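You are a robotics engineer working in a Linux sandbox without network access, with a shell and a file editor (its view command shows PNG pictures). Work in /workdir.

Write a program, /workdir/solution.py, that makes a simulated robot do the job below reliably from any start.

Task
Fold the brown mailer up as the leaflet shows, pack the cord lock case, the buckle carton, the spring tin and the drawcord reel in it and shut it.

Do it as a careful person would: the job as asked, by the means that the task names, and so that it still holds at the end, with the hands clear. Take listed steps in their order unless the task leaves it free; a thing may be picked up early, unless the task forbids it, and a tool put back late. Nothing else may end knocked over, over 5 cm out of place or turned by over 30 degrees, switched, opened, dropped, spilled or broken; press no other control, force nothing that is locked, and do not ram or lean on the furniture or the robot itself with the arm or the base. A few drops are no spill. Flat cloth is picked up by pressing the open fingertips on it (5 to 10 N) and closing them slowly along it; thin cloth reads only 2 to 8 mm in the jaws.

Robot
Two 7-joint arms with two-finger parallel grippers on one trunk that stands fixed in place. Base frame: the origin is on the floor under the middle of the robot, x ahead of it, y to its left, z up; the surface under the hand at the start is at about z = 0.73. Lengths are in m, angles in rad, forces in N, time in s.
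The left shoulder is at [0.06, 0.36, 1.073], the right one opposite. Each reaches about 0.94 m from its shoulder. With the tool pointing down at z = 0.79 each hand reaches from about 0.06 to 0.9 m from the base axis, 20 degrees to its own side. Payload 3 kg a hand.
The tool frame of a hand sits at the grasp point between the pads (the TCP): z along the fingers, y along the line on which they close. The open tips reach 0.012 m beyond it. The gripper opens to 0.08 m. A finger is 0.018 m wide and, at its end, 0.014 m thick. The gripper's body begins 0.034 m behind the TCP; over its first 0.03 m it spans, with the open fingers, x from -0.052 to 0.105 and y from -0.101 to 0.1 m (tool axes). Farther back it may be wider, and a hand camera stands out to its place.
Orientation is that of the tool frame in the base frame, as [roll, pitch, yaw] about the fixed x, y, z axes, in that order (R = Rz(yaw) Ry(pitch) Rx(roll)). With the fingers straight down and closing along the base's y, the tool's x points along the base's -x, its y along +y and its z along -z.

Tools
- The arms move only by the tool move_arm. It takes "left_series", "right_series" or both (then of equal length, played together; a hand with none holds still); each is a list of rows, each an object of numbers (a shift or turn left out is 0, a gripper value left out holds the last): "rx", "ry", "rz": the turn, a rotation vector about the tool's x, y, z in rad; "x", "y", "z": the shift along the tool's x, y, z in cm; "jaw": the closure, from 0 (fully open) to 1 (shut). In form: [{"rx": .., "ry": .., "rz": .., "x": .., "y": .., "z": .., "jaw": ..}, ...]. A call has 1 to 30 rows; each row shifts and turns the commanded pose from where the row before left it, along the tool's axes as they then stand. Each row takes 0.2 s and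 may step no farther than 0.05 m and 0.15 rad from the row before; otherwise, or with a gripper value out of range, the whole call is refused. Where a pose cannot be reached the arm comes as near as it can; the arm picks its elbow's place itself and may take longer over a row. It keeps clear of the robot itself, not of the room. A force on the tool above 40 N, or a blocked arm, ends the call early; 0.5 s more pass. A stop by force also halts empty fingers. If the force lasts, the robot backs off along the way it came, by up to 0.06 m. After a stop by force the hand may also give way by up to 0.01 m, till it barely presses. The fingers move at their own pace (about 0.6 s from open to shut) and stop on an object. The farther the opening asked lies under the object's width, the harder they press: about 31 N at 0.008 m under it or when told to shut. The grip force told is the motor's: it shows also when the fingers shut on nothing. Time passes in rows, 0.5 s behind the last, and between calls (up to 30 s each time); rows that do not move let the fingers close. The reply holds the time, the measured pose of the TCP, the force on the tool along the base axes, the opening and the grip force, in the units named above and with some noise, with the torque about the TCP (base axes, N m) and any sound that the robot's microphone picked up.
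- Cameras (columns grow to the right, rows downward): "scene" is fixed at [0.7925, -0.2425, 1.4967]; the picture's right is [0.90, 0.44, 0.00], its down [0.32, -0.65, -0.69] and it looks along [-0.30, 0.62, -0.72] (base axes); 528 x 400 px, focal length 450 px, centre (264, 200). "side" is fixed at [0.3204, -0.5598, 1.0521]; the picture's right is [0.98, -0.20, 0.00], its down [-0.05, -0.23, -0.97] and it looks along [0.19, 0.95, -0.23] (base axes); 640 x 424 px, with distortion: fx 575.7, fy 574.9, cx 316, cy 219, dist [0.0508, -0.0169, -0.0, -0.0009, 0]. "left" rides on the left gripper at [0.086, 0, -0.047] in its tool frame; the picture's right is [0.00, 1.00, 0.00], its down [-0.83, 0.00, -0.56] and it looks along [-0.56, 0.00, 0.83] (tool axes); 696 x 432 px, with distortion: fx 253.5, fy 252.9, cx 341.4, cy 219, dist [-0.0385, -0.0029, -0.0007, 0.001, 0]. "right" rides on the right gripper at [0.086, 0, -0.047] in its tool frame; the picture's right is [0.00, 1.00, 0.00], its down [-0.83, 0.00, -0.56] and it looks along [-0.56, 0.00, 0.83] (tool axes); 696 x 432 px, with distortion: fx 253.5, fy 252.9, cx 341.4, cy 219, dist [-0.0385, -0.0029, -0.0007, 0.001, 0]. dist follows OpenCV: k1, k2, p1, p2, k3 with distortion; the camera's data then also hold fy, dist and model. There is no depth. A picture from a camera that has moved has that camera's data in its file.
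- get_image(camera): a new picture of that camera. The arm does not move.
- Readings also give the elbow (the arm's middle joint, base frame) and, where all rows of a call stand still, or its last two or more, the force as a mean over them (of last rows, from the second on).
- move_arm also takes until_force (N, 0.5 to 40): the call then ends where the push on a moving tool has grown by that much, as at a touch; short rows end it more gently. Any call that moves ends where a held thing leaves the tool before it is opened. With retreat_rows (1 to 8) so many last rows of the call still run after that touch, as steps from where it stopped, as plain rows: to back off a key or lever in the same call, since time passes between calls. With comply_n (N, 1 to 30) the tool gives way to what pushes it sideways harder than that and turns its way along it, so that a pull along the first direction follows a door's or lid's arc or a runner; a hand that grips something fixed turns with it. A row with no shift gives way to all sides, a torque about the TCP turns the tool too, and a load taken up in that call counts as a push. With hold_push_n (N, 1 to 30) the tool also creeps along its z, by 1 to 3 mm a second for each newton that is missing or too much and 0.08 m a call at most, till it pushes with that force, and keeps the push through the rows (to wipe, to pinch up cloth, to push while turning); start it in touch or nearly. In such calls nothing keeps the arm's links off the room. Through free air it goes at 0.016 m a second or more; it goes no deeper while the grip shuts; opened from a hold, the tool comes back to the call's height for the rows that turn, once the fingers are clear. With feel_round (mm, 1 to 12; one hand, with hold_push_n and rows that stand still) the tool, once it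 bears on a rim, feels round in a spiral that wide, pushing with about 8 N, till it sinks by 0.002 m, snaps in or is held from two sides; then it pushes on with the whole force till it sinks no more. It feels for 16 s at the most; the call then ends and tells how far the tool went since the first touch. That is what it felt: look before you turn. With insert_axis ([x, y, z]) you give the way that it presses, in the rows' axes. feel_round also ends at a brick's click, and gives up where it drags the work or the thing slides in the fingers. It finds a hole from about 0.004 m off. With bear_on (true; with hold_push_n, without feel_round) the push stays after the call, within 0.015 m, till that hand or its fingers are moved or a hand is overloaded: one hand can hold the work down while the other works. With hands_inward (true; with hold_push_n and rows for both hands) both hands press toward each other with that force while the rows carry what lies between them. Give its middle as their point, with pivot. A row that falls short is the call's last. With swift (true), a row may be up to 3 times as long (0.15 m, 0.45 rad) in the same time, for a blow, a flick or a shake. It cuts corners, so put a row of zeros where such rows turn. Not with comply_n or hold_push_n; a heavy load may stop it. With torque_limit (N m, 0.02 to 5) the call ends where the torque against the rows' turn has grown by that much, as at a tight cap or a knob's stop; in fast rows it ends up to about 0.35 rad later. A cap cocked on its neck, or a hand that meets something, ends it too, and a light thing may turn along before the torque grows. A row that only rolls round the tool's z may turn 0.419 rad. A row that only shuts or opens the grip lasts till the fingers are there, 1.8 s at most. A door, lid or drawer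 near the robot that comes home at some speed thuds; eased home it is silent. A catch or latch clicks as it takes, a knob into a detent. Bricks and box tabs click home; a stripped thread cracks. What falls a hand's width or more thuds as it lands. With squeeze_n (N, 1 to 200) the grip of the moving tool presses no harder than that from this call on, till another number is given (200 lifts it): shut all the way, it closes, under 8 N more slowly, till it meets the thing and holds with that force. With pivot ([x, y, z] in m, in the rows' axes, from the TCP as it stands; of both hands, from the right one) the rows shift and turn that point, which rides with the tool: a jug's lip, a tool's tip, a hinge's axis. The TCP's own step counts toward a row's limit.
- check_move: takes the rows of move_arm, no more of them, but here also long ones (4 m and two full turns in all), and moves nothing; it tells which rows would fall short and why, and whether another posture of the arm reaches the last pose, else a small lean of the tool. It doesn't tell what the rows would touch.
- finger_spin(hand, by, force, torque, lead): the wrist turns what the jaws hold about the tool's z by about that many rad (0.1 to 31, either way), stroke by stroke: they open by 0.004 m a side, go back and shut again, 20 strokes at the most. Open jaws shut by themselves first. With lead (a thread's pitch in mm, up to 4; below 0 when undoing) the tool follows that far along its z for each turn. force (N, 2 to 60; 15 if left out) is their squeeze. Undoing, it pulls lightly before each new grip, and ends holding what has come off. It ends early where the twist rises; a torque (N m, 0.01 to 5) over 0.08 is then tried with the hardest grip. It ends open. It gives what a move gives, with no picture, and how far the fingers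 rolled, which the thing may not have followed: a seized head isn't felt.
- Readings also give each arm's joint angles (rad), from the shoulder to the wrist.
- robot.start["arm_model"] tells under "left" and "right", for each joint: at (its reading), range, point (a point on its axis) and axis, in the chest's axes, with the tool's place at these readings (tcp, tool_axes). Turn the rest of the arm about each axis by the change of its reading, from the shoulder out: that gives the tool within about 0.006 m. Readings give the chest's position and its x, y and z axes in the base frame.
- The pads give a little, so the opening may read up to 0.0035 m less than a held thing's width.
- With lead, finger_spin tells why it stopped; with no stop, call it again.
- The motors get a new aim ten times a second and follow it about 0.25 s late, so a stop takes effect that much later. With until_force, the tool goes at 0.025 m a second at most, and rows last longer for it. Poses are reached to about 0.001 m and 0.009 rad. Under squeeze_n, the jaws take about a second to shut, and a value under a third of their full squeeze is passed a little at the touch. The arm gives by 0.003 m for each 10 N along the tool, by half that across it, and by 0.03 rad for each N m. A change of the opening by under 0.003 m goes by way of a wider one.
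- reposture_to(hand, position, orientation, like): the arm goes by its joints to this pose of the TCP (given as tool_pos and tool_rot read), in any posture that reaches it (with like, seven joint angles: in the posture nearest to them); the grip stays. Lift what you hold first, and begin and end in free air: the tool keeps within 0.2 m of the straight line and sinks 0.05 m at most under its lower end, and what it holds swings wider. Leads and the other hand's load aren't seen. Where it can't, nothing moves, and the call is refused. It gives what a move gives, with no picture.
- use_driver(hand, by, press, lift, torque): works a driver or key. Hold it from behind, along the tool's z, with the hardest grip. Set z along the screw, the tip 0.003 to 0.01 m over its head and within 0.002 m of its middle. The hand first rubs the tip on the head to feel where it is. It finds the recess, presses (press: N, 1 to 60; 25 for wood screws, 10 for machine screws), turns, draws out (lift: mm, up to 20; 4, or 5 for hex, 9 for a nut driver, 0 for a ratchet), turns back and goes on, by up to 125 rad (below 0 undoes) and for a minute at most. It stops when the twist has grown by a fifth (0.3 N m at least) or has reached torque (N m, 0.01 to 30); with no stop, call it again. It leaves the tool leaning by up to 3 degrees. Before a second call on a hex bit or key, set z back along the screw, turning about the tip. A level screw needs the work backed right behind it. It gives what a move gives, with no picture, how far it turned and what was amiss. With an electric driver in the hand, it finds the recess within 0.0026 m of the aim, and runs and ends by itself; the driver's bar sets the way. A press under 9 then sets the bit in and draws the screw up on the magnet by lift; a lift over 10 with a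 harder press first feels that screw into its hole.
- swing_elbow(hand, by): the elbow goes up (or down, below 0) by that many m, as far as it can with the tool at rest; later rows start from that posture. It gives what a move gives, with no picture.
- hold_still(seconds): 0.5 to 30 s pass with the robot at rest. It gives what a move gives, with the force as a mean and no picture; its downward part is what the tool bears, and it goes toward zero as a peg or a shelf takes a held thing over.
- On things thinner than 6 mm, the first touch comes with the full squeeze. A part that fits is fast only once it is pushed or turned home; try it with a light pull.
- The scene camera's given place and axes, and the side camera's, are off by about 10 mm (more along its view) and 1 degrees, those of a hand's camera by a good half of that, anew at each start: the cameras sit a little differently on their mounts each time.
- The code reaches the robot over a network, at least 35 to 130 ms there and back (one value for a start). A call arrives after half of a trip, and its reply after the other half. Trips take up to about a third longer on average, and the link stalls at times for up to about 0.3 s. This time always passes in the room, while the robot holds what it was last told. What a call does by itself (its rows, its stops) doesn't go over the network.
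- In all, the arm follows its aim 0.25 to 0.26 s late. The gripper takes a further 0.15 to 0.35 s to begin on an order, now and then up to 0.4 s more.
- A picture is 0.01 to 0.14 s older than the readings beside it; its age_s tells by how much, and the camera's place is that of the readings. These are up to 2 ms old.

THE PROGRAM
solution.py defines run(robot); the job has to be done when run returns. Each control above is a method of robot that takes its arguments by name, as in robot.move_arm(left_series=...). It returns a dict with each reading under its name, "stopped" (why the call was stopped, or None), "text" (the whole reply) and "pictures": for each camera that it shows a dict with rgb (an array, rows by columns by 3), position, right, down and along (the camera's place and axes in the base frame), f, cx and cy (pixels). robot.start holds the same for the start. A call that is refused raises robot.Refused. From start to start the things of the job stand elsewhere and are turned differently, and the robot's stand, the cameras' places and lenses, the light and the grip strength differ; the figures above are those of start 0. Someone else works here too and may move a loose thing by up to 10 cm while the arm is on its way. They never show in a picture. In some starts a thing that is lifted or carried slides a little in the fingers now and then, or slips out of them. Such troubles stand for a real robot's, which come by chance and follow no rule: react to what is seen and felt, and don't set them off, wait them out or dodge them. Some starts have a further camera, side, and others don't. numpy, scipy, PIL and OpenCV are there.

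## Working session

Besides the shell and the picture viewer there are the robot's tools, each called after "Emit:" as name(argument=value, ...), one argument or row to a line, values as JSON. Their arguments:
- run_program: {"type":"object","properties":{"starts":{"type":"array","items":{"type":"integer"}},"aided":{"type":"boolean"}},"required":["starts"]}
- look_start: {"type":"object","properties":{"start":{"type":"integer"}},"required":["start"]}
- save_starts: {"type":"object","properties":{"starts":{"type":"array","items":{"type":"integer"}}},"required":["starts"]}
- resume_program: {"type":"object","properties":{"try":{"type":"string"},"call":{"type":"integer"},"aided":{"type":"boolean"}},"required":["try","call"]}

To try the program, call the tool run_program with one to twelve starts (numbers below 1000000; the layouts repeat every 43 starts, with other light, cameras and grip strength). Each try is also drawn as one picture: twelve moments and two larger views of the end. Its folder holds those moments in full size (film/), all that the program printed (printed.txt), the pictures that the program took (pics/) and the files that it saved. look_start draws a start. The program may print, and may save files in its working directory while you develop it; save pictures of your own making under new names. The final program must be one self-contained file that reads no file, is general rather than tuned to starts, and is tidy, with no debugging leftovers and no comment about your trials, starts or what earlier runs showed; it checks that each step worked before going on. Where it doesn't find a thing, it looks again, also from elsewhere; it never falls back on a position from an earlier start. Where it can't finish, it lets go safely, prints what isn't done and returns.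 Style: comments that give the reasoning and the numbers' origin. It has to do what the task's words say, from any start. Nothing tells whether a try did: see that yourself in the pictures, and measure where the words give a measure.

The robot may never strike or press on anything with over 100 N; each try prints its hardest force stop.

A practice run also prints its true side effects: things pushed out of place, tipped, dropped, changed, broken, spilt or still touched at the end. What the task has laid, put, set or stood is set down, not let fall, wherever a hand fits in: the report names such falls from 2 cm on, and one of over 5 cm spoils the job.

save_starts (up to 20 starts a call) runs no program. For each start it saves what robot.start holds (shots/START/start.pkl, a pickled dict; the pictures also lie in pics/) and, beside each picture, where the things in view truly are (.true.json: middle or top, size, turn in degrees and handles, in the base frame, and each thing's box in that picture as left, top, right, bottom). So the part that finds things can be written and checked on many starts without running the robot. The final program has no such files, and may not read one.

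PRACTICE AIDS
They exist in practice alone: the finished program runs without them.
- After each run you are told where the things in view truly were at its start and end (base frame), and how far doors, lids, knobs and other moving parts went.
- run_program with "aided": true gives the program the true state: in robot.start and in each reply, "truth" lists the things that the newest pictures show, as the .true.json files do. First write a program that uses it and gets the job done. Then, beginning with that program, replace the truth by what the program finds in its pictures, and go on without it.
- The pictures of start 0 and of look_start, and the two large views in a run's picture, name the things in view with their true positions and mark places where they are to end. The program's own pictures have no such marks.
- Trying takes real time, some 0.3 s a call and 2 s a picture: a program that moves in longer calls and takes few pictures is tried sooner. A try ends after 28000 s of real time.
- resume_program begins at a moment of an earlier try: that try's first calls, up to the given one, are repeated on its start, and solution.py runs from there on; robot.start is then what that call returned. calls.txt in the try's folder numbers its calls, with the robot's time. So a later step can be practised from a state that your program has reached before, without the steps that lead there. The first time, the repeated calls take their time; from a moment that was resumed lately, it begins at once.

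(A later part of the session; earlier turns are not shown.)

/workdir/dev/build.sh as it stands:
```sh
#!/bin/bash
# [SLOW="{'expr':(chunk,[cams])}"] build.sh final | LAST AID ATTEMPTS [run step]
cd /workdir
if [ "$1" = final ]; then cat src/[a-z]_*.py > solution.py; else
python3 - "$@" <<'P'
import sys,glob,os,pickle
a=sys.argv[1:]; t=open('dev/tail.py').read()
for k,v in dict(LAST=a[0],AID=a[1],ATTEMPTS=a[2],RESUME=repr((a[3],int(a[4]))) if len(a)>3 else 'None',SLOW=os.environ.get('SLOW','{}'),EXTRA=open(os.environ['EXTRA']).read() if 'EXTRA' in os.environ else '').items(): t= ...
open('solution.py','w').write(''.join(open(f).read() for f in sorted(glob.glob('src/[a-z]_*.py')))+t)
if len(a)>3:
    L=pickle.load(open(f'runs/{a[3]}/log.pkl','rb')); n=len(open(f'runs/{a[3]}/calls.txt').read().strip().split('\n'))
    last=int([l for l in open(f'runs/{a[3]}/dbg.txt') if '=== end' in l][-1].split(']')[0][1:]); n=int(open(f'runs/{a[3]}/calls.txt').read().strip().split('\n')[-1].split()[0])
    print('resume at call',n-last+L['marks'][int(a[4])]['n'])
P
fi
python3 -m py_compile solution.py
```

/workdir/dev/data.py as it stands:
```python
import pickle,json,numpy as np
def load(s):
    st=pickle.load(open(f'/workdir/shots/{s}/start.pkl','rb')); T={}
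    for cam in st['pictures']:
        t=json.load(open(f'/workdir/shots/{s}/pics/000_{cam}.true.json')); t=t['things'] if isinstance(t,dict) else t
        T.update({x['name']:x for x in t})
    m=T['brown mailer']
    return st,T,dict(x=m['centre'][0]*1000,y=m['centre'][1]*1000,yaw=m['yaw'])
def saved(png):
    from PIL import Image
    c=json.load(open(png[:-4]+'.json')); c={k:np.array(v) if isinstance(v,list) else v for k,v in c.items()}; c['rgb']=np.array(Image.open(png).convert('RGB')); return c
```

```bash
cd /workdir/dev; (python3 mock2.py $(seq 0 2 42) > /tmp/ma.txt 2>&1 &  python3 mock2.py $(seq 1 2 41) > /tmp/mb.txt 2>&1; wait); cat /tmp/ma.txt /tmp/mb.txt | sort -n | cut -c1-170; cd ..; cat dev/ov.sh dev/s.sh; dev/build.sh 2 0 4
```

```text
0 X420/490 Y124 sim 631 cpu 11 [c]   3:c11 5:c13s0.02 7:c56s0.01
1 X420/490 Y84 sim 623 cpu 10 [c]   7:c41s0.00
2 X420/505 Y36 sim 643 cpu 10 [sd]   0:c16 3:c13 7:c19
3 X420/490 Y188 sim 674 cpu 13 [cb]   3:c14 5:c15s0.00j0.7 7:c94s0.02
4 X420/490 Y34 sim 630 cpu 10 [b]   1:c10 3:c13 7:c25 11:c14
5 X379/490 Y134 sim 646 cpu 12 [sd]   1:c11 2:g11 3:c16 5:c14j0.6 7:c62s0.00 9:c11
6 X407/490 Y136 sim 644 cpu 12 [b]   3:c13 5:c15s0.00j0.6 7:c63s0.00 12:c57
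7 X397/490 Y124 sim 649 cpu 12 [cb]   1:c13 3:c14 5:c14s0.01 7:c57s0.01 9:c10 11:c12
8 X420/490 Y78 sim 621 cpu 14 []   2:c39g-3 7:c39s0.00
9 X420/490 Y82 sim 614 cpu 11 []   7:c41s0.00
10 X389/490 Y32 sim 612 cpu 10 []   3:c14 5:c21 7:c25
11 X420/490 Y26 sim 647 cpu 11 [d]   3:c14 7:c24
12 X395/490 Y142 sim 616 cpu 11 []   3:c15 5:c14s0.01j0.6 7:c66s0.02
13 X420/490 Y24 sim 613 cpu 11 []   3:c14 7:c24
14 X417/490 Y30 sim 634 cpu 9 [b]   0:c12 3:c14 7:c24
15 X429/529 Y78 sim 641 cpu 16 [bd]   7:c19
16 X403/490 Y30 sim 609 cpu 11 []   3:c14 7:c24
17 X420/501 Y28 sim 626 cpu 10 [b]   3:c14 7:c19
18 X401/490 Y24 sim 655 cpu 12 [sb]   1:c11r1 3:c14 5:c13 7:c24 12:c14
19 X420/490 Y132 sim 641 cpu 12 [cb]   3:c11 5:c11j0.6 7:c61s0.00
20 X403/490 Y128 sim 631 cpu 11 [s]   1:c27s0.01j0.7 2:c11g8 3:c14 5:c14s0.01j0.6 7:c58s0.00
21 X420/490 Y82 sim 612 cpu 9 []   7:c41s0.00
22 X420/490 Y40 sim 618 cpu 10 []   3:c13 7:c26
23 X443/543 Y82 sim 617 cpu 10 []   7:c15
24 X377/490 Y34 sim 633 cpu 11 [c]   0:c15s0.00 3:c19 5:c19s0.00 6:s0.00j0.8 7:c25
25 X420/490 Y132 sim 622 cpu 10 [b]   3:c12 5:c12j0.6 7:c61s0.00
26 X420/490 Y30 sim 612 cpu 9 []   3:c14 7:c24
27 X353/488 Y84 sim 645 cpu 12 [bd]   1:c11 2:c16 3:c19 5:c20s0.00 6:s0.00 7:c42s0.00 11:c12
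28 X420/490 Y36 sim 618 cpu 10 []   3:c13 7:c25
29 X420/490 Y26 sim 642 cpu 11 [sd]   0:c12 1:c12 3:c14 7:c24 12:c13
30 X349/484 Y82 sim 630 cpu 11 [s]   3:c19 5:c19s0.00 6:s0.00 7:c42s0.00
31 X420/490 Y86 sim 635 cpu 13 [s]   5:c10 7:c42s0.00
32 X420/490 Y32 sim 613 cpu 9 []   0:c11 3:c13 7:c25
33 X420/490 Y128 sim 634 cpu 13 [s]   3:c11 5:c12s0.03 7:c58s0.00
34 X429/529 Y84 sim 629 cpu 11 [b]   7:c21
35 X420/490 Y40 sim 643 cpu 12 [cb]   0:c16 3:c13 7:c26
36 X420/493 Y20 sim 611 cpu 9 []   0:c10 3:c14 7:c22
37 X420/491 Y132 sim 613 cpu 9 []   3:c12 5:c11 7:c60s0.00
38 X420/490 Y82 sim 645 cpu 11 [d]   7:c41s0.00
39 X403/490 Y124 sim 622 cpu 10 [b]   3:c14 5:c14s0.01 7:c57s0.01 10:c19s0.00
40 X420/490 Y28 sim 629 cpu 12 [b]   0:c11 3:c14 7:c24
41 X389/490 Y84 sim 632 cpu 12 []   3:c16 7:c41s0.00 12:c16
42 X413/490 Y32 sim 642 cpu 13 [sd]   0:c16 3:c14 7:c25 11:c28s0.00j0.7
#!/bin/bash
# overview of a batch: troubles, stops, notes
for d in /workdir/runs/$1*; do echo "--- $(basename $d) $(grep -m1 '] room' $d/dbg.txt | sed -E "s/np.float64//g; s/\{'left.*//; s/'//g; s/, yaw: -90//g" | cut -d' ' -f2-)"; awk '/===/{step=$3; if($3=="end")print substr($0,1,150); next} /^[a-zA-Z]|STOP|NOTE/{ if($0 ~ /heard: click, click.\]/) next; sub(/; the commanded pose.*/,""); sub(/\(the readings.*/,""); print "  " step": " substr($0,1,140)}' $d/dbg.txt; done
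#!/bin/bash
# s.sh run step [grep] : compact log of one step
sed -n "/=== $2 /,/=== [0-9e]/p" /workdir/runs/$1/dbg.txt | sed -E 's/ q \[.*//; s/ [A-Za-z]+=-?[0-9]+\?//g; s/ +/ /g; s/\[ /[/g; s/ \(the readings are from.*//' | grep -E "${3:-.}" | cut -c1-170
```

Emit:
run_program(
  starts=[100,108,8],
  aided=true,
)

```text
start 100: the program ran to its end; ended at 104 s after 53 calls; force stops 0; side effects: none; picture: runs/073_start100/film.png
truly, at the start (base frame, m): brown mailer middle [0.445, 0.042, 0.731], turned -105.0 degrees; cord lock case middle [0.594, 0.366, 0.741], turned 161.0 degrees; brown mailer inside top [0.449, 0.041, 0.733], turned -105.0 degrees; buckle carton middle [0.603, 0.237, 0.74], turned -28.0 degrees; spring tin middle [0.689, 0.253, 0.74], turned -149.0 degrees; drawcord reel middle [0.462, 0.468, 0.74], turned 38.0 degrees; mailer leaflet middle [0.862, -0.005, 0.863], turned -95.0 degrees; brown mailer tuck flap middle [0.683, -0.023, 0.731], turned to -0.0 degrees (shut 90.0, open 0.0); brown mailer lid middle [0.606, -0.002, 0.731], turned to -0.0 degrees (shut 90.0, open 0.0); brown mailer right lid wing middle [0.58, -0.102, 0.731], turned to 0.0 degrees (shut 90.0, open 0.0); brown mailer left lid wing middle [0.634, 0.097, 0.731], turned to 0.0 degrees (shut 90.0, open 0.0); brown mailer back wall middle [0.526, 0.02, 0.731], turned to -0.0 degrees (shut 90.0, open 0.0); brown mailer right back ear middle [0.495, -0.09, 0.731], turned to 0.0 degrees (shut 90.0, open 0.0); brown mailer left back ear middle [0.555, 0.13, 0.731], turned to 0.0 degrees (shut 90.0, open 0.0); brown mailer left inner wall middle [0.494, 0.222, 0.731], turned to 0.0 degrees (shut 90.0, open 0.0); brown mailer right outer wall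 middle [0.412, -0.076, 0.731], turned to -0.0 degrees (shut 90.0, open 0.0)
truly, at the end (base frame, m): brown mailer middle [0.448, 0.043, 0.732], turned -106.0 degrees; cord lock case middle [0.594, 0.366, 0.741], turned 161.0 degrees; brown mailer inside top [0.452, 0.042, 0.733], turned -106.0 degrees; buckle carton middle [0.471, 0.353, 0.74], turned 13.0 degrees; spring tin middle [0.689, 0.253, 0.74], turned -149.0 degrees; drawcord reel middle [0.462, 0.468, 0.74], turned 38.0 degrees; brown mailer back wall middle [0.529, 0.02, 0.732], turned to -0.0 degrees (shut 90.0, open 0.0); brown mailer left back ear middle [0.559, 0.131, 0.732], turned to 0.1 degrees (shut 90.0, open 0.0); brown mailer lid middle [0.609, -0.002, 0.732], turned to 0.0 degrees (shut 90.0, open 0.0); brown mailer left outer wall middle [0.481, 0.161, 0.732], turned to 0.6 degrees (shut 90.0, open 0.0); brown mailer front wall middle [0.378, 0.062, 0.755], turned to 54.8 degrees (shut 90.0, open 0.0); brown mailer left lid wing middle [0.638, 0.098, 0.732], turned to 0.1 degrees (shut 90.0, open 0.0); brown mailer left front ear middle [0.41, 0.172, 0.754], turned to 0.0 degrees (shut 90.0, open 0.0); brown mailer left wall top middle [0.489, 0.192, 0.732], turned to -0.0 degrees (shut 90.0, open 0.0); brown mailer right back ear middle [0.497, -0.089, 0.732], turned to 0.0 degrees (shut 90.0, open 0.0); brown mailer left inner wall middle [0.498, 0.223, 0.732], turned to -0.0 degrees (shut 90.0, open 0.0)
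truly, parts that move: brown mailer tuck flap turns from 90 (shut) to 0 (open) degrees: -0 at the start, -0 to -0 on the way, -0 at the end; brown mailer lid turns from 90 (shut) to 0 (open) degrees: -0 at the start, -0 to -0 on the way, 0 at the end; brown mailer right lid wing turns from 90 (shut) to 0 (open) degrees: 0 at the start, 0 to 0.1 on the way, 0.1 at the end; brown mailer left lid wing turns from 90 (shut) to 0 (open) degrees: 0 at the start, 0 to 0.1 on the way, 0.1 at the end; brown mailer back wall turns from 90 (shut) to 0 (open) degrees: -0 at the start, -0 to 1.6 on the way, -0 at the end; brown mailer right back ear turns from 90 (shut) to 0 (open) degrees: 0 at the start, 0 to 0 on the way, 0 at the end; brown mailer left back ear turns from 90 (shut) to 0 (open) degrees: 0 at the start, 0 to 0.1 on the way, 0.1 at the end; brown mailer left inner wall turns from 90 (shut) to 0 (open) degrees: 0 at the start, 0 to 0 on the way, -0 at the end
[53] === end t=104 real 57 F=55 M(-0,3,2) y-1 t0

start 108: the program ran to its end; ended at 83 s after 40 calls; force stops 0; side effects: none; picture: runs/073_start108/film.png
truly, at the start (base frame, m): brown mailer middle [0.48, 0.083, 0.731], turned -106.0 degrees; cord lock case middle [0.631, 0.322, 0.741], turned 156.0 degrees; brown mailer inside top [0.484, 0.082, 0.733], turned -106.0 degrees; buckle carton middle [0.76, 0.282, 0.74], turned -96.0 degrees; spring tin middle [0.462, 0.352, 0.74], turned 161.0 degrees; drawcord reel middle [0.635, 0.397, 0.74], turned -175.0 degrees; brown mailer right outer wall middle [0.445, -0.034, 0.731], turned to -0.0 degrees (shut 90.0, open 0.0); brown mailer right wall top middle [0.436, -0.065, 0.731], turned to 0.0 degrees (shut 90.0, open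 0.0); brown mailer right front ear middle [0.368, -0.003, 0.731], turned to -0.0 degrees (shut 90.0, open 0.0); brown mailer right inner wall middle [0.427, -0.096, 0.731], turned to 0.0 degrees (shut 90.0, open 0.0); brown mailer right back ear middle [0.527, -0.05, 0.731], turned to 0.0 degrees (shut 90.0, open 0.0); brown mailer front wall middle [0.399, 0.107, 0.731], turned to 0.0 degrees (shut 90.0, open 0.0); brown mailer left front ear middle [0.432, 0.216, 0.731], turned to -0.0 degrees (shut 90.0, open 0.0); brown mailer back wall middle [0.561, 0.059, 0.731], turned to -0.0 degrees (shut 90.0, open 0.0); brown mailer left inner wall middle [0.532, 0.262, 0.731], turned to 0.0 degrees (shut 90.0, open 0.0); brown mailer right lid wing middle [0.612, -0.063, 0.731], turned to 0.0 degrees (shut 90.0, open 0.0)
truly, at the end (base frame, m): brown mailer middle [0.483, 0.082, 0.732], turned -107.0 degrees; cord lock case middle [0.631, 0.322, 0.741], turned 156.0 degrees; brown mailer inside top [0.487, 0.081, 0.733], turned -107.0 degrees; buckle carton middle [0.76, 0.282, 0.74], turned -96.0 degrees; spring tin middle [0.462, 0.352, 0.74], turned 161.0 degrees; drawcord reel middle [0.635, 0.397, 0.74], turned -175.0 degrees; brown mailer back wall middle [0.564, 0.058, 0.732], turned to -0.0 degrees (shut 90.0, open 0.0); brown mailer left back ear middle [0.595, 0.168, 0.732], turned to 0.1 degrees (shut 90.0, open 0.0); brown mailer lid middle [0.643, 0.034, 0.731], turned to 0.0 degrees (shut 90.0, open 0.0); brown mailer left outer wall middle [0.518, 0.2, 0.732], turned to 0.2 degrees (shut 90.0, open 0.0); brown mailer front wall middle [0.413, 0.103, 0.755], turned to 53.9 degrees (shut 90.0, open 0.0); brown mailer left lid wing middle [0.674, 0.133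, 0.732], turned to 0.1 degrees (shut 90.0, open 0.0); brown mailer left front ear middle [0.447, 0.213, 0.754], turned to 0.0 degrees (shut 90.0, open 0.0); brown mailer left wall top middle [0.527, 0.231, 0.732], turned to -0.0 degrees (shut 90.0, open 0.0); brown mailer right back ear middle [0.53, -0.051, 0.732], turned to 0.1 degrees (shut 90.0, open 0.0); brown mailer left inner wall middle [0.536, 0.261, 0.732], turned to -0.0 degrees (shut 90.0, open 0.0)
truly, parts that move: brown mailer right outer wall turns from 90 (shut) to 0 (open) degrees: -0 at the start, -0 to -0 on the way, -0 at the end; brown mailer right wall top turns from 90 (shut) to 0 (open) degrees: 0 at the start, 0 to 0 on the way, 0 at the end; brown mailer right front ear turns from 90 (shut) to 0 (open) degrees: -0 at the start, -0 to -0 on the way, 0 at the end; brown mailer right inner wall turns from 90 (shut) to 0 (open) degrees: 0 at the start, 0 to 0 on the way, 0 at the end; brown mailer right back ear turns from 90 (shut) to 0 (open) degrees: 0 at the start, 0 to 0.1 on the way, 0.1 at the end; brown mailer front wall turns from 90 (shut) to 0 (open) degrees: 0 at the start, 0 to 97.8 on the way, 53.9 at the end; brown mailer left front ear turns from 90 (shut) to 0 (open) degrees: -0 at the start, -0 to -0 on the way, 0 at the end; brown mailer back wall turns from 90 (shut) to 0 (open) degrees: -0 at the start, -0 to 0.8 on the way, -0 at the end
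[40] === end t=83 real 50 F=54 M(1,3,2) y-1 t0

start 8: the program ran to its end; ended at 86 s after 41 calls; force stops 0; side effects: none; picture: runs/073_start8/film.png
truly, at the start (base frame, m): brown mailer middle [0.416, 0.18, 0.731], turned -114.0 degrees; cord lock case middle [0.704, 0.323, 0.741], turned 119.0 degrees; brown mailer inside top [0.419, 0.178, 0.733], turned -114.0 degrees; buckle carton middle [0.596, 0.391, 0.74], turned 163.0 degrees; spring tin middle [0.56, 0.487, 0.74], turned -5.0 degrees; drawcord reel middle [0.635, 0.507, 0.74], turned 32.0 degrees; brown mailer right back ear middle [0.444, 0.041, 0.731], turned to 0.0 degrees (shut 90.0, open 0.0); brown mailer right outer wall middle [0.365, 0.068, 0.731], turned to -0.0 degrees (shut 90.0, open 0.0); brown mailer right wall top middle [0.352, 0.039, 0.731], turned to 0.0 degrees (shut 90.0, open 0.0); brown mailer left front ear middle [0.387, 0.318, 0.731], turned to -0.0 degrees (shut 90.0, open 0.0); brown mailer right inner wall middle [0.339, 0.01, 0.731], turned to 0.0 degrees (shut 90.0, open 0.0); brown mailer right lid wing middle [0.526, 0.016, 0.731], turned to 0.0 degrees (shut 90.0, open 0.0); brown mailer back wall middle [0.493, 0.145, 0.731], turned to -0.0 degrees (shut 90.0, open 0.0); brown mailer right front ear middle [0.293, 0.11, 0.731], turned to -0.0 degrees (shut 90.0, open 0.0); brown mailer left inner wall middle [0.492, 0.35, 0.731], turned to 0.0 degrees (shut 90.0, open 0.0); brown mailer left wall top middle [0.479, 0.321, 0.731], turned to 0.0 degrees (shut 90.0, open 0.0)
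truly, at the end (base frame, m): brown mailer middle [0.416, 0.18, 0.731], turned -114.0 degrees; cord lock case middle [0.704, 0.323, 0.741], turned 119.0 degrees; brown mailer inside top [0.42, 0.178, 0.733], turned -114.0 degrees; buckle carton middle [0.596, 0.391, 0.74], turned 163.0 degrees; spring tin middle [0.56, 0.487, 0.74], turned -5.0 degrees; drawcord reel middle [0.635, 0.507, 0.74], turned 32.0 degrees; brown mailer back wall middle [0.494, 0.145, 0.731], turned to -0.0 degrees (shut 90.0, open 0.0); brown mailer left back ear middle [0.539, 0.25, 0.732], turned to 0.1 degrees (shut 90.0, open 0.0); brown mailer lid middle [0.569, 0.112, 0.732], turned to 0.0 degrees (shut 90.0, open 0.0); brown mailer front wall middle [0.351, 0.209, 0.756], turned to 56.9 degrees (shut 90.0, open 0.0); brown mailer left outer wall middle [0.466, 0.292, 0.732], turned to 0.0 degrees (shut 90.0, open 0.0); brown mailer left lid wing middle [0.612, 0.206, 0.732], turned to 0.1 degrees (shut 90.0, open 0.0); brown mailer left front ear middle [0.399, 0.313, 0.755], turned to 0.0 degrees (shut 90.0, open 0.0); brown mailer right back ear middle [0.446, 0.042, 0.732], turned to 0.1 degrees (shut 90.0, open 0.0); brown mailer left wall top middle [0.48, 0.321, 0.732], turned to -0.0 degrees (shut 90.0, open 0.0); brown mailer right lid wing middle [0.528, 0.017, 0.732], turned to 0.1 degrees (shut 90.0, open 0.0)
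truly, parts that move: brown mailer right back ear turns from 90 (shut) to 0 (open) degrees: 0 at the start, 0 to 0.1 on the way, 0.1 at the end; brown mailer right outer wall turns from 90 (shut) to 0 (open) degrees: -0 at the start, -0 to -0 on the way, 0 at the end; brown mailer right wall top turns from 90 (shut) to 0 (open) degrees: 0 at the start, 0 to 0 on the way, -0 at the end; brown mailer left front ear turns from 90 (shut) to 0 (open) degrees: -0 at the start, -0 to -0 on the way, 0 at the end; brown mailer right inner wall turns from 90 (shut) to 0 (open) degrees: 0 at the start, 0 to 0 on the way, 0 at the end; brown mailer right lid wing turns from 90 (shut) to 0 (open) degrees: 0 at the start, 0 to 0.1 on the way, 0.1 at the end; brown mailer back wall turns from 90 (shut) to 0 (open) degrees: -0 at the start, -0 to 0.1 on the way, -0 at the end; brown mailer right front ear turns from 90 (shut) to 0 (open) degrees: -0 at the start, -0 to -0 on the way, -0 at the end
[41] === end t=86 real 53 F=57 M(-1,0,1) y0 t0
```

```bash
cd /workdir; dev/ov.sh 073; cat dev/x_inj2.py; cat dev/mkinj.py | head -40
```

```text
--- 073_start100 room 304.0 554.0 756.0 {x: (403.0), y: 34.0} {x: 490, y: 34.0} 
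[53] === end t=104 real 57 F=55 M(-0,3,2) y-1 t0
--- 073_start108 room 354.0 552.0 814.0 {x: 420, y: 32.0} {x: 490, y: 32.0} 
[40] === end t=83 real 50 F=54 M(1,3,2) y-1 t0
--- 073_start8 room 304.0 600.0 780.0 {x: 420, y: 80.0} {x: 490, y: 80.0} 
[41] === end t=86 real 53 F=57 M(-1,0,1) y0 t0

POS={0: (448, 131, -64), 1: (407, 123, -76), 2: (510, 26, -126), 3: (573, 222, 127), 4: (500, 119, -157), 5: (419, 108, -68), 6: (447, 231, -178), 7: (448, 136, -129), 8: (416, 180, -114), 9: (499, 141, -46), 10: (393, 119, -79), 11: (592, 103, 160), 12: (372, 156, -92), 13: (483, 67, -59), 14: (445, 42, -105), 15: (559, 171, 37), 16: (457, 111, 151), 17: (532, 79, -78), 18: (334, 74, -91), 19: (561, 145, -144), 20: (464, 171, -118), 21: (497, 201, -149), 22: (480, 83, -106), 23: (490, 133, -97), 24: (426, 24, -117), 25: (576, 192, -145), 26: (431, 149, -72), 27: (461, 128, -147), 28: (497, 129, -98), 29: (566, 79, -153), 30: (456, 84, -53), 31: (478, 167, -109), 32: (492, 31, -87), 33: (571, 129, -99), 34: (552, 150, -81), 35: (527, 53, -159), 36: (588, 97, -178), 37: (550, 130, -69), 38: (539, 151, 162), 39: (427, 137, -32), 40: (438, 76, 142), 41: (464, 125, 144), 42: (490, 55, -160)}
PLAN={8: {'right': 1, 'lid': 92}, 9: {'left': 1, 'lid': 80}, 10: {'right': 1, 'drawcord reel': -45}, 11: {'left': 1, 'lid': 88}, 12: {'lid': 75}, 13: {'right': 1, 'left': 1}, 14: {'lid': 96}}
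INJ={}
_survey=survey
def survey2(bot):
    _survey(bot); s=bot.state
    n=min(POS,key=lambda n:np.hypot(POS[n][0]-s['x'],POS[n][1]-s['y'])+abs(wrap(POS[n][2]-s['yaw']))); INJ.update(PLAN.get(n,{})); dbg('[0] layout',n,INJ)
STEPS[0]=(STEPS[0][0],survey2)
_seat=seat_wall
def seat_wall(bot,hand,y):
    if INJ.pop(hand,None):
        bot.go(hand,on_side(SIDE[hand],[straddle(*p,y) for p in ((52,33,45),(57,28,40),(62,24,35),(67,22,30))]),step=4)
        bot.go(hand,on_side(SIDE[hand],[straddle(50,24,60,y)]*3+[straddle(50,80,60,y)]),step=10)
        raise Trouble('INJECTED curl')
    _seat(bot,hand,y)
_put=put_in
def put_in(bot,name,x,y):
    if name not in INJ: return _put(bot,name,x,y)
    go=bot.go
    def cut(hand,way,**kw):
        if sys._getframe(1).f_code.co_name=='put_in' and len(way)==6:
            xd=INJ.pop(name); go(hand,way[:4]+[fingers(xd,-22,85)],step=35); go(hand,[fingers(xd,-22,85,80)]*3); raise Trouble('INJECTED drop')
        return go(hand,way,**kw)
    bot.go=cut
    try: _put(bot,name,x,y)
    finally: del bot.go
_fallen=fallen_in
def fallen_in(*a):
    r=_fallen(*a); dbg('[0] fallen_in',r and np.round(r)); return r

_tuck=tuck_in; _on_tuck=on_tuck
def tuck_in(bot):
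    global on_tuck
    kind=INJ.pop('lid',None)
    if not kind: return _tuck(bot)
    dbg('[0] INJECTED lid',kind)
    on_tuck=lambda x,slope,tuck,face:_on_tuck(x,slope,min(tuck,kind),face)
    try: _tuck(bot)
    finally: on_tuck=_on_tuck
INJ['right']=1
import sys,json
from data import *
plan=eval(sys.argv[1]); pos={}
for n in range(43):
    st,T,m=load(n); pos[n]=(round(m['x']),round(m['y']),round(m['yaw']))
open('x_inj.py','w').write(f'''
POS={pos}
PLAN={plan}
INJ={{}}
_survey=survey
def survey2(bot):
    _survey(bot); s=bot.state
    n=min(POS,key=lambda n:np.hypot(POS[n][0]-s['x'],POS[n][1]-s['y'])+abs(wrap(POS[n][2]-s['yaw']))); INJ.update(PLAN.get(n,{{}})); dbg('[0] layout',n,INJ)
STEPS[0]=(STEPS[0][0],survey2)
_seat=seat_wall
def seat_wall(bot,hand,y):
    if INJ.pop(hand,None):
        bot.go(hand,on_side(SIDE[hand],[straddle(*p,y) for p in ((52,33,45),(57,28,40),(62,24,35),(67,22,30))]),step=4)
        bot.go(hand,on_side(SIDE[hand],[straddle(50,24,60,y)]*3+[straddle(50,80,60,y)]),step=10)
        raise Trouble('INJECTED curl')
    _seat(bot,hand,y)
_put=put_in
def put_in(bot,name,x,y):
    if name not in INJ: return _put(bot,name,x,y)
    go=bot.go
    def cut(hand,way,**kw):
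        if sys._getframe(1).f_code.co_name=='put_in' and len(way)==6:
            xd=INJ.pop(name); go(hand,way[:4]+[fingers(xd,-22,85)],step=35); go(hand,[fingers(xd,-22,85,80)]*3); raise Trouble('INJECTED drop')
        return go(hand,way,**kw)
    bot.go=cut
    try: _put(bot,name,x,y)
    finally: del bot.go
_fallen=fallen_in
def fallen_in(*a):
    r=_fallen(*a); dbg('[0] fallen_in',r and np.round(r)); return r
''')
open('x_inj.py','a').write('''
_tuck=tuck_in; _on_tuck=on_tuck
def tuck_in(bot):
    global on_tuck
```

```bash
cd /workdir; mkdir -p bak/src_074; cp src/* bak/src_074/; dev/build.sh 99 0 6
```

```text
(no output)
```

Emit:
run_program(
  starts=[112,113,114,115,116,117,118,119,120,121,122,123],
  aided=true,
)

```text
start 112: the program ran to its end; ended at 724 s after 390 calls; force stops 0; side effects: none; picture: runs/074_start112/film.png
truly, at the start (base frame, m): brown mailer middle [0.431, 0.149, 0.731], turned -72.0 degrees; cord lock case middle [0.448, 0.435, 0.741], turned -64.0 degrees; brown mailer inside top [0.435, 0.15, 0.733], turned -72.0 degrees; buckle carton middle [0.725, 0.431, 0.74], turned -8.0 degrees; spring tin middle [0.614, 0.424, 0.74], turned -54.0 degrees; drawcord reel middle [0.695, 0.35, 0.74], turned 105.0 degrees; brown mailer right outer wall middle [0.469, 0.033, 0.731], turned to -0.0 degrees (shut 90.0, open 0.0); brown mailer right wall top middle [0.479, 0.002, 0.731], turned to 0.0 degrees (shut 90.0, open 0.0); brown mailer right back ear middle [0.546, 0.066, 0.731], turned to 0.0 degrees (shut 90.0, open 0.0); brown mailer right inner wall middle [0.489, -0.028, 0.731], turned to 0.0 degrees (shut 90.0, open 0.0); brown mailer right front ear middle [0.387, 0.015, 0.731], turned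 to -0.0 degrees (shut 90.0, open 0.0); brown mailer back wall middle [0.512, 0.175, 0.731], turned to -0.0 degrees (shut 90.0, open 0.0); brown mailer front wall middle [0.351, 0.123, 0.731], turned to 0.0 degrees (shut 90.0, open 0.0); brown mailer right lid wing middle [0.623, 0.103, 0.731], turned to 0.0 degrees (shut 90.0, open 0.0); brown mailer lid middle [0.59, 0.201, 0.731], turned to -0.0 degrees (shut 90.0, open 0.0); brown mailer left inner wall middle [0.373, 0.327, 0.731], turned to 0.0 degrees (shut 90.0, open 0.0)
truly, at the end (base frame, m): brown mailer middle [0.484, 0.039, 0.731], turned -89.0 degrees; cord lock case middle [0.512, 0.063, 0.744], turned -89.0 degrees; brown mailer inside top [0.488, 0.039, 0.733], turned -89.0 degrees; buckle carton middle [0.46, -0.001, 0.743], turned -89.0 degrees; spring tin middle [0.51, -0.004, 0.743], turned -23.0 degrees; drawcord reel middle [0.458, 0.073, 0.743], turned -139.0 degrees; brown mailer left wall top middle [0.481, 0.129, 0.79], turned to 87.4 degrees (shut 90.0, open 0.0); brown mailer right wall top middle [0.486, -0.051, 0.79], turned to 87.1 degrees (shut 90.0, open 0.0); brown mailer left lid wing middle [0.483, 0.118, 0.767], turned to 96.6 degrees (shut 90.0, open 0.0); brown mailer left outer wall middle [0.481, 0.132, 0.761], turned to 89.5 degrees (shut 90.0, open 0.0); brown mailer left inner wall middle [0.481, 0.125, 0.761], turned to 91.9 degrees (shut 90.0, open 0.0); brown mailer left back ear middle [0.512, 0.13, 0.759], turned to 89.5 degrees (shut 90.0, open 0.0); brown mailer left front ear middle [0.45, 0.128, 0.76], turned to 89.5 degrees (shut 90.0, open 0.0); brown mailer right lid wing middle [0.487, -0.042, 0.767], turned to 93.8 degrees (shut 90.0, open 0.0); brown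 mailer right outer wall middle [0.486, -0.055, 0.761], turned to 89.5 degrees (shut 90.0, open 0.0); brown mailer right inner wall middle [0.486, -0.047, 0.761], turned to 92.2 degrees (shut 90.0, open 0.0)
truly, parts that move: brown mailer right outer wall turns from 90 (shut) to 0 (open) degrees: -0 at the start, -0 to 93.2 on the way, 89.5 at the end; brown mailer right wall top turns from 90 (shut) to 0 (open) degrees: 0 at the start, -0.4 to 93.1 on the way, 87.1 at the end; brown mailer right back ear turns from 90 (shut) to 0 (open) degrees: 0 at the start, 0 to 142 on the way, 89.5 at the end; brown mailer right inner wall turns from 90 (shut) to 0 (open) degrees: 0 at the start, 0 to 112.3 on the way, 92.2 at the end; brown mailer right front ear turns from 90 (shut) to 0 (open) degrees: -0 at the start, -0 to 97 on the way, 89.5 at the end; brown mailer back wall turns from 90 (shut) to 0 (open) degrees: -0 at the start, -0 to 91.3 on the way, 90.2 at the end; brown mailer front wall turns from 90 (shut) to 0 (open) degrees: 0 at the start, 0 to 124.8 on the way, 89.1 at the end; brown mailer right lid wing turns from 90 (shut) to 0 (open) degrees: 0 at the start, -0.7 to 172 on the way, 93.8 at the end
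[390] === end t=724 real 524 rO=90 rP=87 rbe=90? rI=92 rfe=9

start 113: the program ran to its end; ended at 268 s after 169 calls; force stops 1, the hardest at 40 N; side effects: none; picture: runs/074_start113/film.png
truly, at the start (base frame, m): brown mailer middle [0.461, 0.128, 0.731], turned -147.0 degrees; cord lock case middle [0.576, 0.405, 0.741], turned 103.0 degrees; brown mailer inside top [0.463, 0.125, 0.733], turned -147.0 degrees; buckle carton middle [0.705, 0.43, 0.74], turned -157.0 degrees; spring tin middle [0.438, 0.526, 0.74], turned 109.0 degrees; drawcord reel middle [0.464, 0.341, 0.74], turned 166.0 degrees; brown mailer back wall middle [0.507, 0.057, 0.731], turned to -0.0 degrees (shut 90.0, open 0.0); brown mailer right back ear middle [0.41, -0.003, 0.731], turned to 0.0 degrees (shut 90.0, open 0.0); brown mailer lid middle [0.551, -0.013, 0.731], turned to -0.0 degrees (shut 90.0, open 0.0); brown mailer right outer wall middle [0.358, 0.062, 0.731], turned to -0.0 degrees (shut 90.0, open 0.0); brown mailer right lid wing middle [0.465, -0.069, 0.731], turned to 0.0 degrees (shut 90.0, open 0.0); brown mailer left back ear middle [0.602, 0.12, 0.731], turned to 0.0 degrees (shut 90.0, open 0.0); brown mailer right wall top middle [0.331, 0.045, 0.731], turned to 0.0 degrees (shut 90.0, open 0.0); brown mailer front wall middle [0.416, 0.199, 0.731], turned to 0.0 degrees (shut 90.0, open 0.0); brown mailer left lid wing middle [0.639, 0.042, 0.731], turned to 0.0 degrees (shut 90.0, open 0.0); brown mailer left outer wall middle [0.564, 0.194, 0.731], turned to -0.0 degrees (shut 90.0, open 0.0)
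truly, at the end (base frame, m): brown mailer middle [0.35, 0.076, 0.732], turned -89.0 degrees; cord lock case middle [0.576, 0.405, 0.741], turned 103.0 degrees; brown mailer inside top [0.354, 0.076, 0.733], turned -89.0 degrees; buckle carton middle [0.71, 0.476, 0.74], turned 179.0 degrees; spring tin middle [0.438, 0.526, 0.74], turned 109.0 degrees; drawcord reel middle [0.454, 0.402, 0.74], turned 105.0 degrees; brown mailer front wall middle [0.279, 0.075, 0.756], turned to 56.9 degrees (shut 90.0, open 0.0); brown mailer right front ear middle [0.281, -0.039, 0.755], turned to -0.0 degrees (shut 90.0, open 0.0); brown mailer left lid wing middle [0.517, 0.181, 0.732], turned to 0.5 degrees (shut 90.0, open 0.0); brown mailer left back ear middle [0.432, 0.191, 0.732], turned to 0.4 degrees (shut 90.0, open 0.0); brown mailer lid middle [0.518, 0.078, 0.731], turned to 0.0 degrees (shut 90.0, open 0.0); brown mailer right outer wall middle [0.352, -0.047, 0.732], turned to 0.0 degrees (shut 90.0, open 0.0); brown mailer back wall middle [0.435, 0.077, 0.732], turned to -0.1 degrees (shut 90.0, open 0.0); brown mailer tuck flap middle [0.597, 0.079, 0.732], turned to 0.8 degrees (shut 90.0, open 0.0); brown mailer right wall top middle [0.352, -0.079, 0.732], turned to -0.0 degrees (shut 90.0, open 0.0); brown mailer left front ear middle [0.278, 0.189, 0.755], turned to 0.0 degrees (shut 90.0, open 0.0)
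truly, parts that move: brown mailer back wall turns from 90 (shut) to 0 (open) degrees: -0 at the start, -0.1 to 2.1 on the way, -0.1 at the end; brown mailer right back ear turns from 90 (shut) to 0 (open) degrees: 0 at the start, 0 to 0 on the way, 0 at the end; brown mailer lid turns from 90 (shut) to 0 (open) degrees: -0 at the start, -0 to 0.2 on the way, 0 at the end; brown mailer right outer wall turns from 90 (shut) to 0 (open) degrees: -0 at the start, -0 to 0.2 on the way, 0 at the end; brown mailer right lid wing turns from 90 (shut) to 0 (open) degrees: 0 at the start, 0 to 0.1 on the way, 0.1 at the end; brown mailer left back ear turns from 90 (shut) to 0 (open) degrees: 0 at the start, 0 to 0.4 on the way, 0.4 at the end; brown mailer right wall top turns from 90 (shut) to 0 (open) degrees: 0 at the start, 0 to 0 on the way, -0 at the end; brown mailer front wall turns from 90 (shut) to 0 (open) degrees: 0 at the start, 0 to 102.9 on the way, 56.9 at the end
[169] === end t=268 real 168 F=57 M(-1,-0,2) y0 t0

start 114: the program ran to its end; ended at 690 s after 354 calls; force stops 0; side effects: none; picture: runs/074_start114/film.png
truly, at the start (base frame, m): brown mailer middle [0.497, 0.129, 0.731], turned -98.0 degrees; cord lock case middle [0.805, 0.358, 0.741], turned -27.0 degrees; brown mailer inside top [0.501, 0.129, 0.733], turned -98.0 degrees; buckle carton middle [0.703, 0.343, 0.74], turned 112.0 degrees; spring tin middle [0.662, 0.424, 0.74], turned 115.0 degrees; drawcord reel middle [0.606, 0.29, 0.74], turned -55.0 degrees; brown mailer right outer wall middle [0.481, 0.008, 0.731], turned to -0.0 degrees (shut 90.0, open 0.0); brown mailer right back ear middle [0.565, 0.005, 0.731], turned to 0.0 degrees (shut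 90.0, open 0.0); brown mailer right wall top middle [0.477, -0.024, 0.731], turned to 0.0 degrees (shut 90.0, open 0.0); brown mailer right inner wall middle [0.472, -0.056, 0.731], turned to 0.0 degrees (shut 90.0, open 0.0); brown mailer back wall middle [0.581, 0.118, 0.731], turned to -0.0 degrees (shut 90.0, open 0.0); brown mailer right front ear middle [0.4, 0.027, 0.731], turned to -0.0 degrees (shut 90.0, open 0.0); brown mailer right lid wing middle [0.65, 0.004, 0.731], turned to 0.0 degrees (shut 90.0, open 0.0); brown mailer front wall middle [0.414, 0.14, 0.731], turned to 0.0 degrees (shut 90.0, open 0.0); brown mailer lid middle [0.663, 0.107, 0.731], turned to -0.0 degrees (shut 90.0, open 0.0); brown mailer left back ear middle [0.595, 0.231, 0.731], turned to 0.0 degrees (shut 90.0, open 0.0)
truly, at the end (base frame, m): brown mailer middle [0.491, 0.037, 0.731], turned -89.0 degrees; cord lock case middle [0.52, 0.059, 0.744], turned 91.0 degrees; brown mailer inside top [0.495, 0.037, 0.733], turned -89.0 degrees; buckle carton middle [0.47, -0.005, 0.743], turned 91.0 degrees; spring tin middle [0.518, -0.007, 0.743], turned 180.0 degrees; drawcord reel middle [0.466, 0.07, 0.743], turned 36.0 degrees; brown mailer left wall top middle [0.49, 0.127, 0.79], turned to 86.9 degrees (shut 90.0, open 0.0); brown mailer right wall top middle [0.492, -0.054, 0.789], turned to 91.5 degrees (shut 90.0, open 0.0); brown mailer left lid wing middle [0.493, 0.117, 0.767], turned to 95.4 degrees (shut 90.0, open 0.0); brown mailer left outer wall middle [0.49, 0.13, 0.761], turned to 89.5 degrees (shut 90.0, open 0.0); brown mailer left inner wall middle [0.49, 0.123, 0.761], turned to 92.4 degrees (shut 90.0, open 0.0); brown mailer left front ear middle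 [0.458, 0.126, 0.76], turned to 89.5 degrees (shut 90.0, open 0.0); brown mailer right lid wing middle [0.495, -0.044, 0.767], turned to 95.0 degrees (shut 90.0, open 0.0); brown mailer right outer wall middle [0.492, -0.057, 0.761], turned to 89.5 degrees (shut 90.0, open 0.0); brown mailer left back ear middle [0.522, 0.127, 0.76], turned to 89.5 degrees (shut 90.0, open 0.0); brown mailer right front ear middle [0.461, -0.054, 0.76], turned to 89.5 degrees (shut 90.0, open 0.0)
truly, parts that move: brown mailer right outer wall turns from 90 (shut) to 0 (open) degrees: -0 at the start, -0 to 92.7 on the way, 89.5 at the end; brown mailer right back ear turns from 90 (shut) to 0 (open) degrees: 0 at the start, -7.2 to 135.2 on the way, 89.5 at the end; brown mailer right wall top turns from 90 (shut) to 0 (open) degrees: 0 at the start, -0.5 to 98.9 on the way, 91.5 at the end; brown mailer right inner wall turns from 90 (shut) to 0 (open) degrees: 0 at the start, 0 to 109.8 on the way, 87.7 at the end; brown mailer back wall turns from 90 (shut) to 0 (open) degrees: -0 at the start, -0 to 91.3 on the way, 88.2 at the end; brown mailer right front ear turns from 90 (shut) to 0 (open) degrees: -0 at the start, -0 to 95.9 on the way, 89.5 at the end; brown mailer right lid wing turns from 90 (shut) to 0 (open) degrees: 0 at the start, -1.5 to 172 on the way, 95 at the end; brown mailer front wall turns from 90 (shut) to 0 (open) degrees: 0 at the start, 0 to 124.6 on the way, 88.6 at the end
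[354] === end t=690 real 503 rO=90 rbe=90? rP=92 rI=88? B=88

start 115: the program ran to its end; ended at 715 s after 387 calls; force stops 1, the hardest at 40 N; side effects: none; picture: runs/074_start115/film.png
truly, at the start (base frame, m): brown mailer middle [0.566, 0.079, 0.731], turned -153.0 degrees; cord lock case middle [0.704, 0.36, 0.741], turned 50.0 degrees; brown mailer inside top [0.568, 0.076, 0.733], turned -153.0 degrees; buckle carton middle [0.577, 0.421, 0.74], turned -59.0 degrees; spring tin middle [0.496, 0.293, 0.74], turned 66.0 degrees; drawcord reel middle [0.411, 0.261, 0.74], turned -16.0 degrees; brown mailer lid middle [0.643, -0.069, 0.731], turned to -0.0 degrees (shut 90.0, open 0.0); brown mailer back wall middle [0.605, 0.004, 0.731], turned to -0.0 degrees (shut 90.0, open 0.0); brown mailer left lid wing middle [0.735, -0.022, 0.731], turned to 0.0 degrees (shut 90.0, open 0.0); brown mailer tuck flap middle [0.68, -0.139, 0.731], turned to -0.0 degrees (shut 90.0, open 0.0); brown mailer left back ear middle [0.706, 0.058, 0.731], turned to 0.0 degrees (shut 90.0, open 0.0); brown mailer right lid wing middle [0.552, -0.117, 0.731], turned to 0.0 degrees (shut 90.0, open 0.0); brown mailer right back ear middle [0.503, -0.047, 0.731], turned to 0.0 degrees (shut 90.0, open 0.0); brown mailer left outer wall middle [0.675, 0.136, 0.731], turned to -0.0 degrees (shut 90.0, open 0.0); brown mailer left wall top middle [0.703, 0.151, 0.731], turned to 0.0 degrees (shut 90.0, open 0.0); brown mailer right outer wall middle [0.457, 0.023, 0.731], turned to -0.0 degrees (shut 90.0, open 0.0)
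truly, at the end (base frame, m): brown mailer middle [0.475, 0.027, 0.731], turned -89.0 degrees; cord lock case middle [0.503, 0.05, 0.744], turned 90.0 degrees; brown mailer inside top [0.479, 0.027, 0.733], turned -89.0 degrees; buckle carton middle [0.452, -0.012, 0.743], turned 91.0 degrees; spring tin middle [0.502, -0.017, 0.743], turned 29.0 degrees; drawcord reel middle [0.45, 0.061, 0.743], turned 29.0 degrees; brown mailer right wall top middle [0.476, -0.063, 0.789], turned to 93.2 degrees (shut 90.0, open 0.0); brown mailer left wall top middle [0.474, 0.117, 0.79], turned to 85.0 degrees (shut 90.0, open 0.0); brown mailer right lid wing middle [0.482, -0.054, 0.767], turned to 92.8 degrees (shut 90.0, open 0.0); brown mailer right outer wall middle [0.476, -0.067, 0.761], turned to 89.5 degrees (shut 90.0, open 0.0); brown mailer right back ear middle [0.51, -0.063, 0.761], turned to 89.4 degrees (shut 90.0, open 0.0); brown mailer right inner wall middle [0.476, -0.059, 0.761], turned to 86.1 degrees (shut 90.0, open 0.0); brown mailer left lid wing middle [0.48, 0.107, 0.767], turned to 94.3 degrees (shut 90.0, open 0.0); brown mailer left outer wall middle [0.474, 0.121, 0.761], turned to 89.5 degrees (shut 90.0, open 0.0); brown mailer right front ear middle [0.445, -0.063, 0.76], turned to 89.5 degrees (shut 90.0, open 0.0); brown mailer left inner wall middle [0.474, 0.113, 0.762], turned to 94.2 degrees (shut 90.0, open 0.0)
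truly, parts that move: brown mailer lid turns from 90 (shut) to 0 (open) degrees: -0 at the start, -0 to 95.7 on the way, 95.7 at the end; brown mailer back wall turns from 90 (shut) to 0 (open) degrees: -0 at the start, -0 to 91.3 on the way, 85.3 at the end; brown mailer left lid wing turns from 90 (shut) to 0 (open) degrees: 0 at the start, -1.5 to 172 on the way, 94.3 at the end; brown mailer tuck flap turns from 90 (shut) to 0 (open) degrees: -0 at the start, -2.7 to 102.9 on the way, 83.2 at the end; brown mailer left back ear turns from 90 (shut) to 0 (open) degrees: 0 at the start, 0 to 142.4 on the way, 89.4 at the end; brown mailer right lid wing turns from 90 (shut) to 0 (open) degrees: 0 at the start, -0.4 to 172 on the way, 92.8 at the end; brown mailer right back ear turns from 90 (shut) to 0 (open) degrees: 0 at the start, 0 to 141.9 on the way, 89.4 at the end; brown mailer left outer wall turns from 90 (shut) to 0 (open) degrees: -0 at the start, -0 to 90.4 on the way, 89.5 at the end
[387] === end t=715 real 509 L=96? B=85? lW=94 T=83? lbe=89?

start 116: the program ran to its end; ended at 704 s after 364 calls; force stops 0; side effects: none; picture: runs/074_start116/film.png
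truly, at the start (base frame, m): brown mailer middle [0.456, 0.084, 0.731], turned -53.0 degrees; cord lock case middle [0.478, 0.472, 0.741], turned 26.0 degrees; brown mailer inside top [0.459, 0.086, 0.733], turned -53.0 degrees; buckle carton middle [0.675, 0.452, 0.74], turned -149.0 degrees; spring tin middle [0.458, 0.327, 0.74], turned -102.0 degrees; drawcord reel middle [0.588, 0.461, 0.74], turned 84.0 degrees; brown mailer front wall middle [0.388, 0.034, 0.731], turned to 0.0 degrees (shut 90.0, open 0.0); brown mailer left lid wing middle [0.529, 0.267, 0.731], turned to 0.0 degrees (shut 90.0, open 0.0); brown mailer left inner wall middle [0.345, 0.234, 0.731], turned to 0.0 degrees (shut 90.0, open 0.0); brown mailer left back ear middle [0.455, 0.225, 0.731], turned to 0.0 degrees (shut 90.0, open 0.0); brown mailer left front ear middle [0.321, 0.126, 0.731], turned to -0.0 degrees (shut 90.0, open 0.0); brown mailer right front ear middle [0.457, -0.058, 0.731], turned to -0.0 degrees (shut 90.0, open 0.0); brown mailer left wall top middle [0.364, 0.208, 0.731], turned to 0.0 degrees (shut 90.0, open 0.0); brown mailer left outer wall middle [0.383, 0.182, 0.731], turned to -0.0 degrees (shut 90.0, open 0.0); brown mailer right outer wall middle [0.529, -0.015, 0.731], turned to -0.0 degrees (shut 90.0, open 0.0); brown mailer back wall middle [0.524, 0.134, 0.731], turned to -0.0 degrees (shut 90.0, open 0.0)
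truly, at the end (base frame, m): brown mailer middle [0.475, 0.085, 0.731], turned -88.0 degrees; cord lock case middle [0.502, 0.109, 0.744], turned 93.0 degrees; brown mailer inside top [0.479, 0.085, 0.733], turned -88.0 degrees; buckle carton middle [0.453, 0.045, 0.743], turned -88.0 degrees; spring tin middle [0.503, 0.043, 0.743], turned -108.0 degrees; drawcord reel middle [0.449, 0.117, 0.743], turned 57.0 degrees; brown mailer left wall top middle [0.471, 0.175, 0.79], turned to 88.4 degrees (shut 90.0, open 0.0); brown mailer right wall top middle [0.478, -0.005, 0.789], turned to 93.2 degrees (shut 90.0, open 0.0); brown mailer left lid wing middle [0.474, 0.165, 0.767], turned to 94.8 degrees (shut 90.0, open 0.0); brown mailer left outer wall middle [0.471, 0.178, 0.761], turned to 89.5 degrees (shut 90.0, open 0.0); brown mailer right lid wing middle [0.48, 0.005, 0.767], turned to 95.4 degrees (shut 90.0, open 0.0); brown mailer left inner wall middle [0.471, 0.171, 0.761], turned to 90.9 degrees (shut 90.0, open 0.0); brown mailer right outer wall middle [0.478, -0.008, 0.761], turned to 89.5 degrees (shut 90.0, open 0.0); brown mailer left front ear middle [0.439, 0.174, 0.76], turned to 89.5 degrees (shut 90.0, open 0.0); brown mailer left back ear middle [0.502, 0.176, 0.76], turned to 89.5 degrees (shut 90.0, open 0.0); brown mailer right front ear middle [0.447, -0.006, 0.76], turned to 89.5 degrees (shut 90.0, open 0.0)
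truly, parts that move: brown mailer front wall turns from 90 (shut) to 0 (open) degrees: 0 at the start, 0 to 124.4 on the way, 88.9 at the end; brown mailer left lid wing turns from 90 (shut) to 0 (open) degrees: 0 at the start, -3 to 172 on the way, 94.8 at the end; brown mailer left inner wall turns from 90 (shut) to 0 (open) degrees: 0 at the start, 0 to 109.7 on the way, 90.9 at the end; brown mailer left back ear turns from 90 (shut) to 0 (open) degrees: 0 at the start, -0.1 to 146.2 on the way, 89.5 at the end; brown mailer left front ear turns from 90 (shut) to 0 (open) degrees: -0 at the start, -0.1 to 90 on the way, 89.5 at the end; brown mailer right front ear turns from 90 (shut) to 0 (open) degrees: -0 at the start, -0 to 96.5 on the way, 89.5 at the end; brown mailer left wall top turns from 90 (shut) to 0 (open) degrees: 0 at the start, 0 to 89.6 on the way, 88.4 at the end; brown mailer left outer wall turns from 90 (shut) to 0 (open) degrees: -0 at the start, -0 to 90.4 on the way, 89.5 at the end
[364] === end t=703 real 508 F=89? lW=95 lI=91 lbe=90 lfe=90

start 117: the program ran to its end; ended at 744 s after 375 calls; force stops 0; side effects: none; picture: runs/074_start117/film.png
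truly, at the start (base frame, m): brown mailer middle [0.478, 0.167, 0.731], turned -109.0 degrees; cord lock case middle [0.567, 0.458, 0.741], turned 35.0 degrees; brown mailer inside top [0.482, 0.165, 0.733], turned -109.0 degrees; buckle carton middle [0.443, 0.402, 0.74], turned -32.0 degrees; spring tin middle [0.836, 0.487, 0.74], turned -15.0 degrees; drawcord reel middle [0.682, 0.458, 0.74], turned -93.0 degrees; brown mailer right outer wall middle [0.438, 0.051, 0.731], turned to -0.0 degrees (shut 90.0, open 0.0); brown mailer right back ear middle [0.519, 0.031, 0.731], turned to 0.0 degrees (shut 90.0, open 0.0); brown mailer right wall top middle [0.427, 0.021, 0.731], turned to 0.0 degrees (shut 90.0, open 0.0); brown mailer back wall middle [0.558, 0.139, 0.731], turned to -0.0 degrees (shut 90.0, open 0.0); brown mailer right inner wall middle [0.417, -0.009, 0.731], turned to 0.0 degrees (shut 90.0, open 0.0); brown mailer right front ear middle [0.362, 0.086, 0.731], turned to -0.0 degrees (shut 90.0, open 0.0); brown mailer front wall middle [0.399, 0.194, 0.731], turned to 0.0 degrees (shut 90.0, open 0.0); brown mailer right lid wing middle [0.603, 0.014, 0.731], turned to 0.0 degrees (shut 90.0, open 0.0); brown mailer lid middle [0.637, 0.112, 0.731], turned to -0.0 degrees (shut 90.0, open 0.0); brown mailer left back ear middle [0.594, 0.247, 0.731], turned to 0.0 degrees (shut 90.0, open 0.0)
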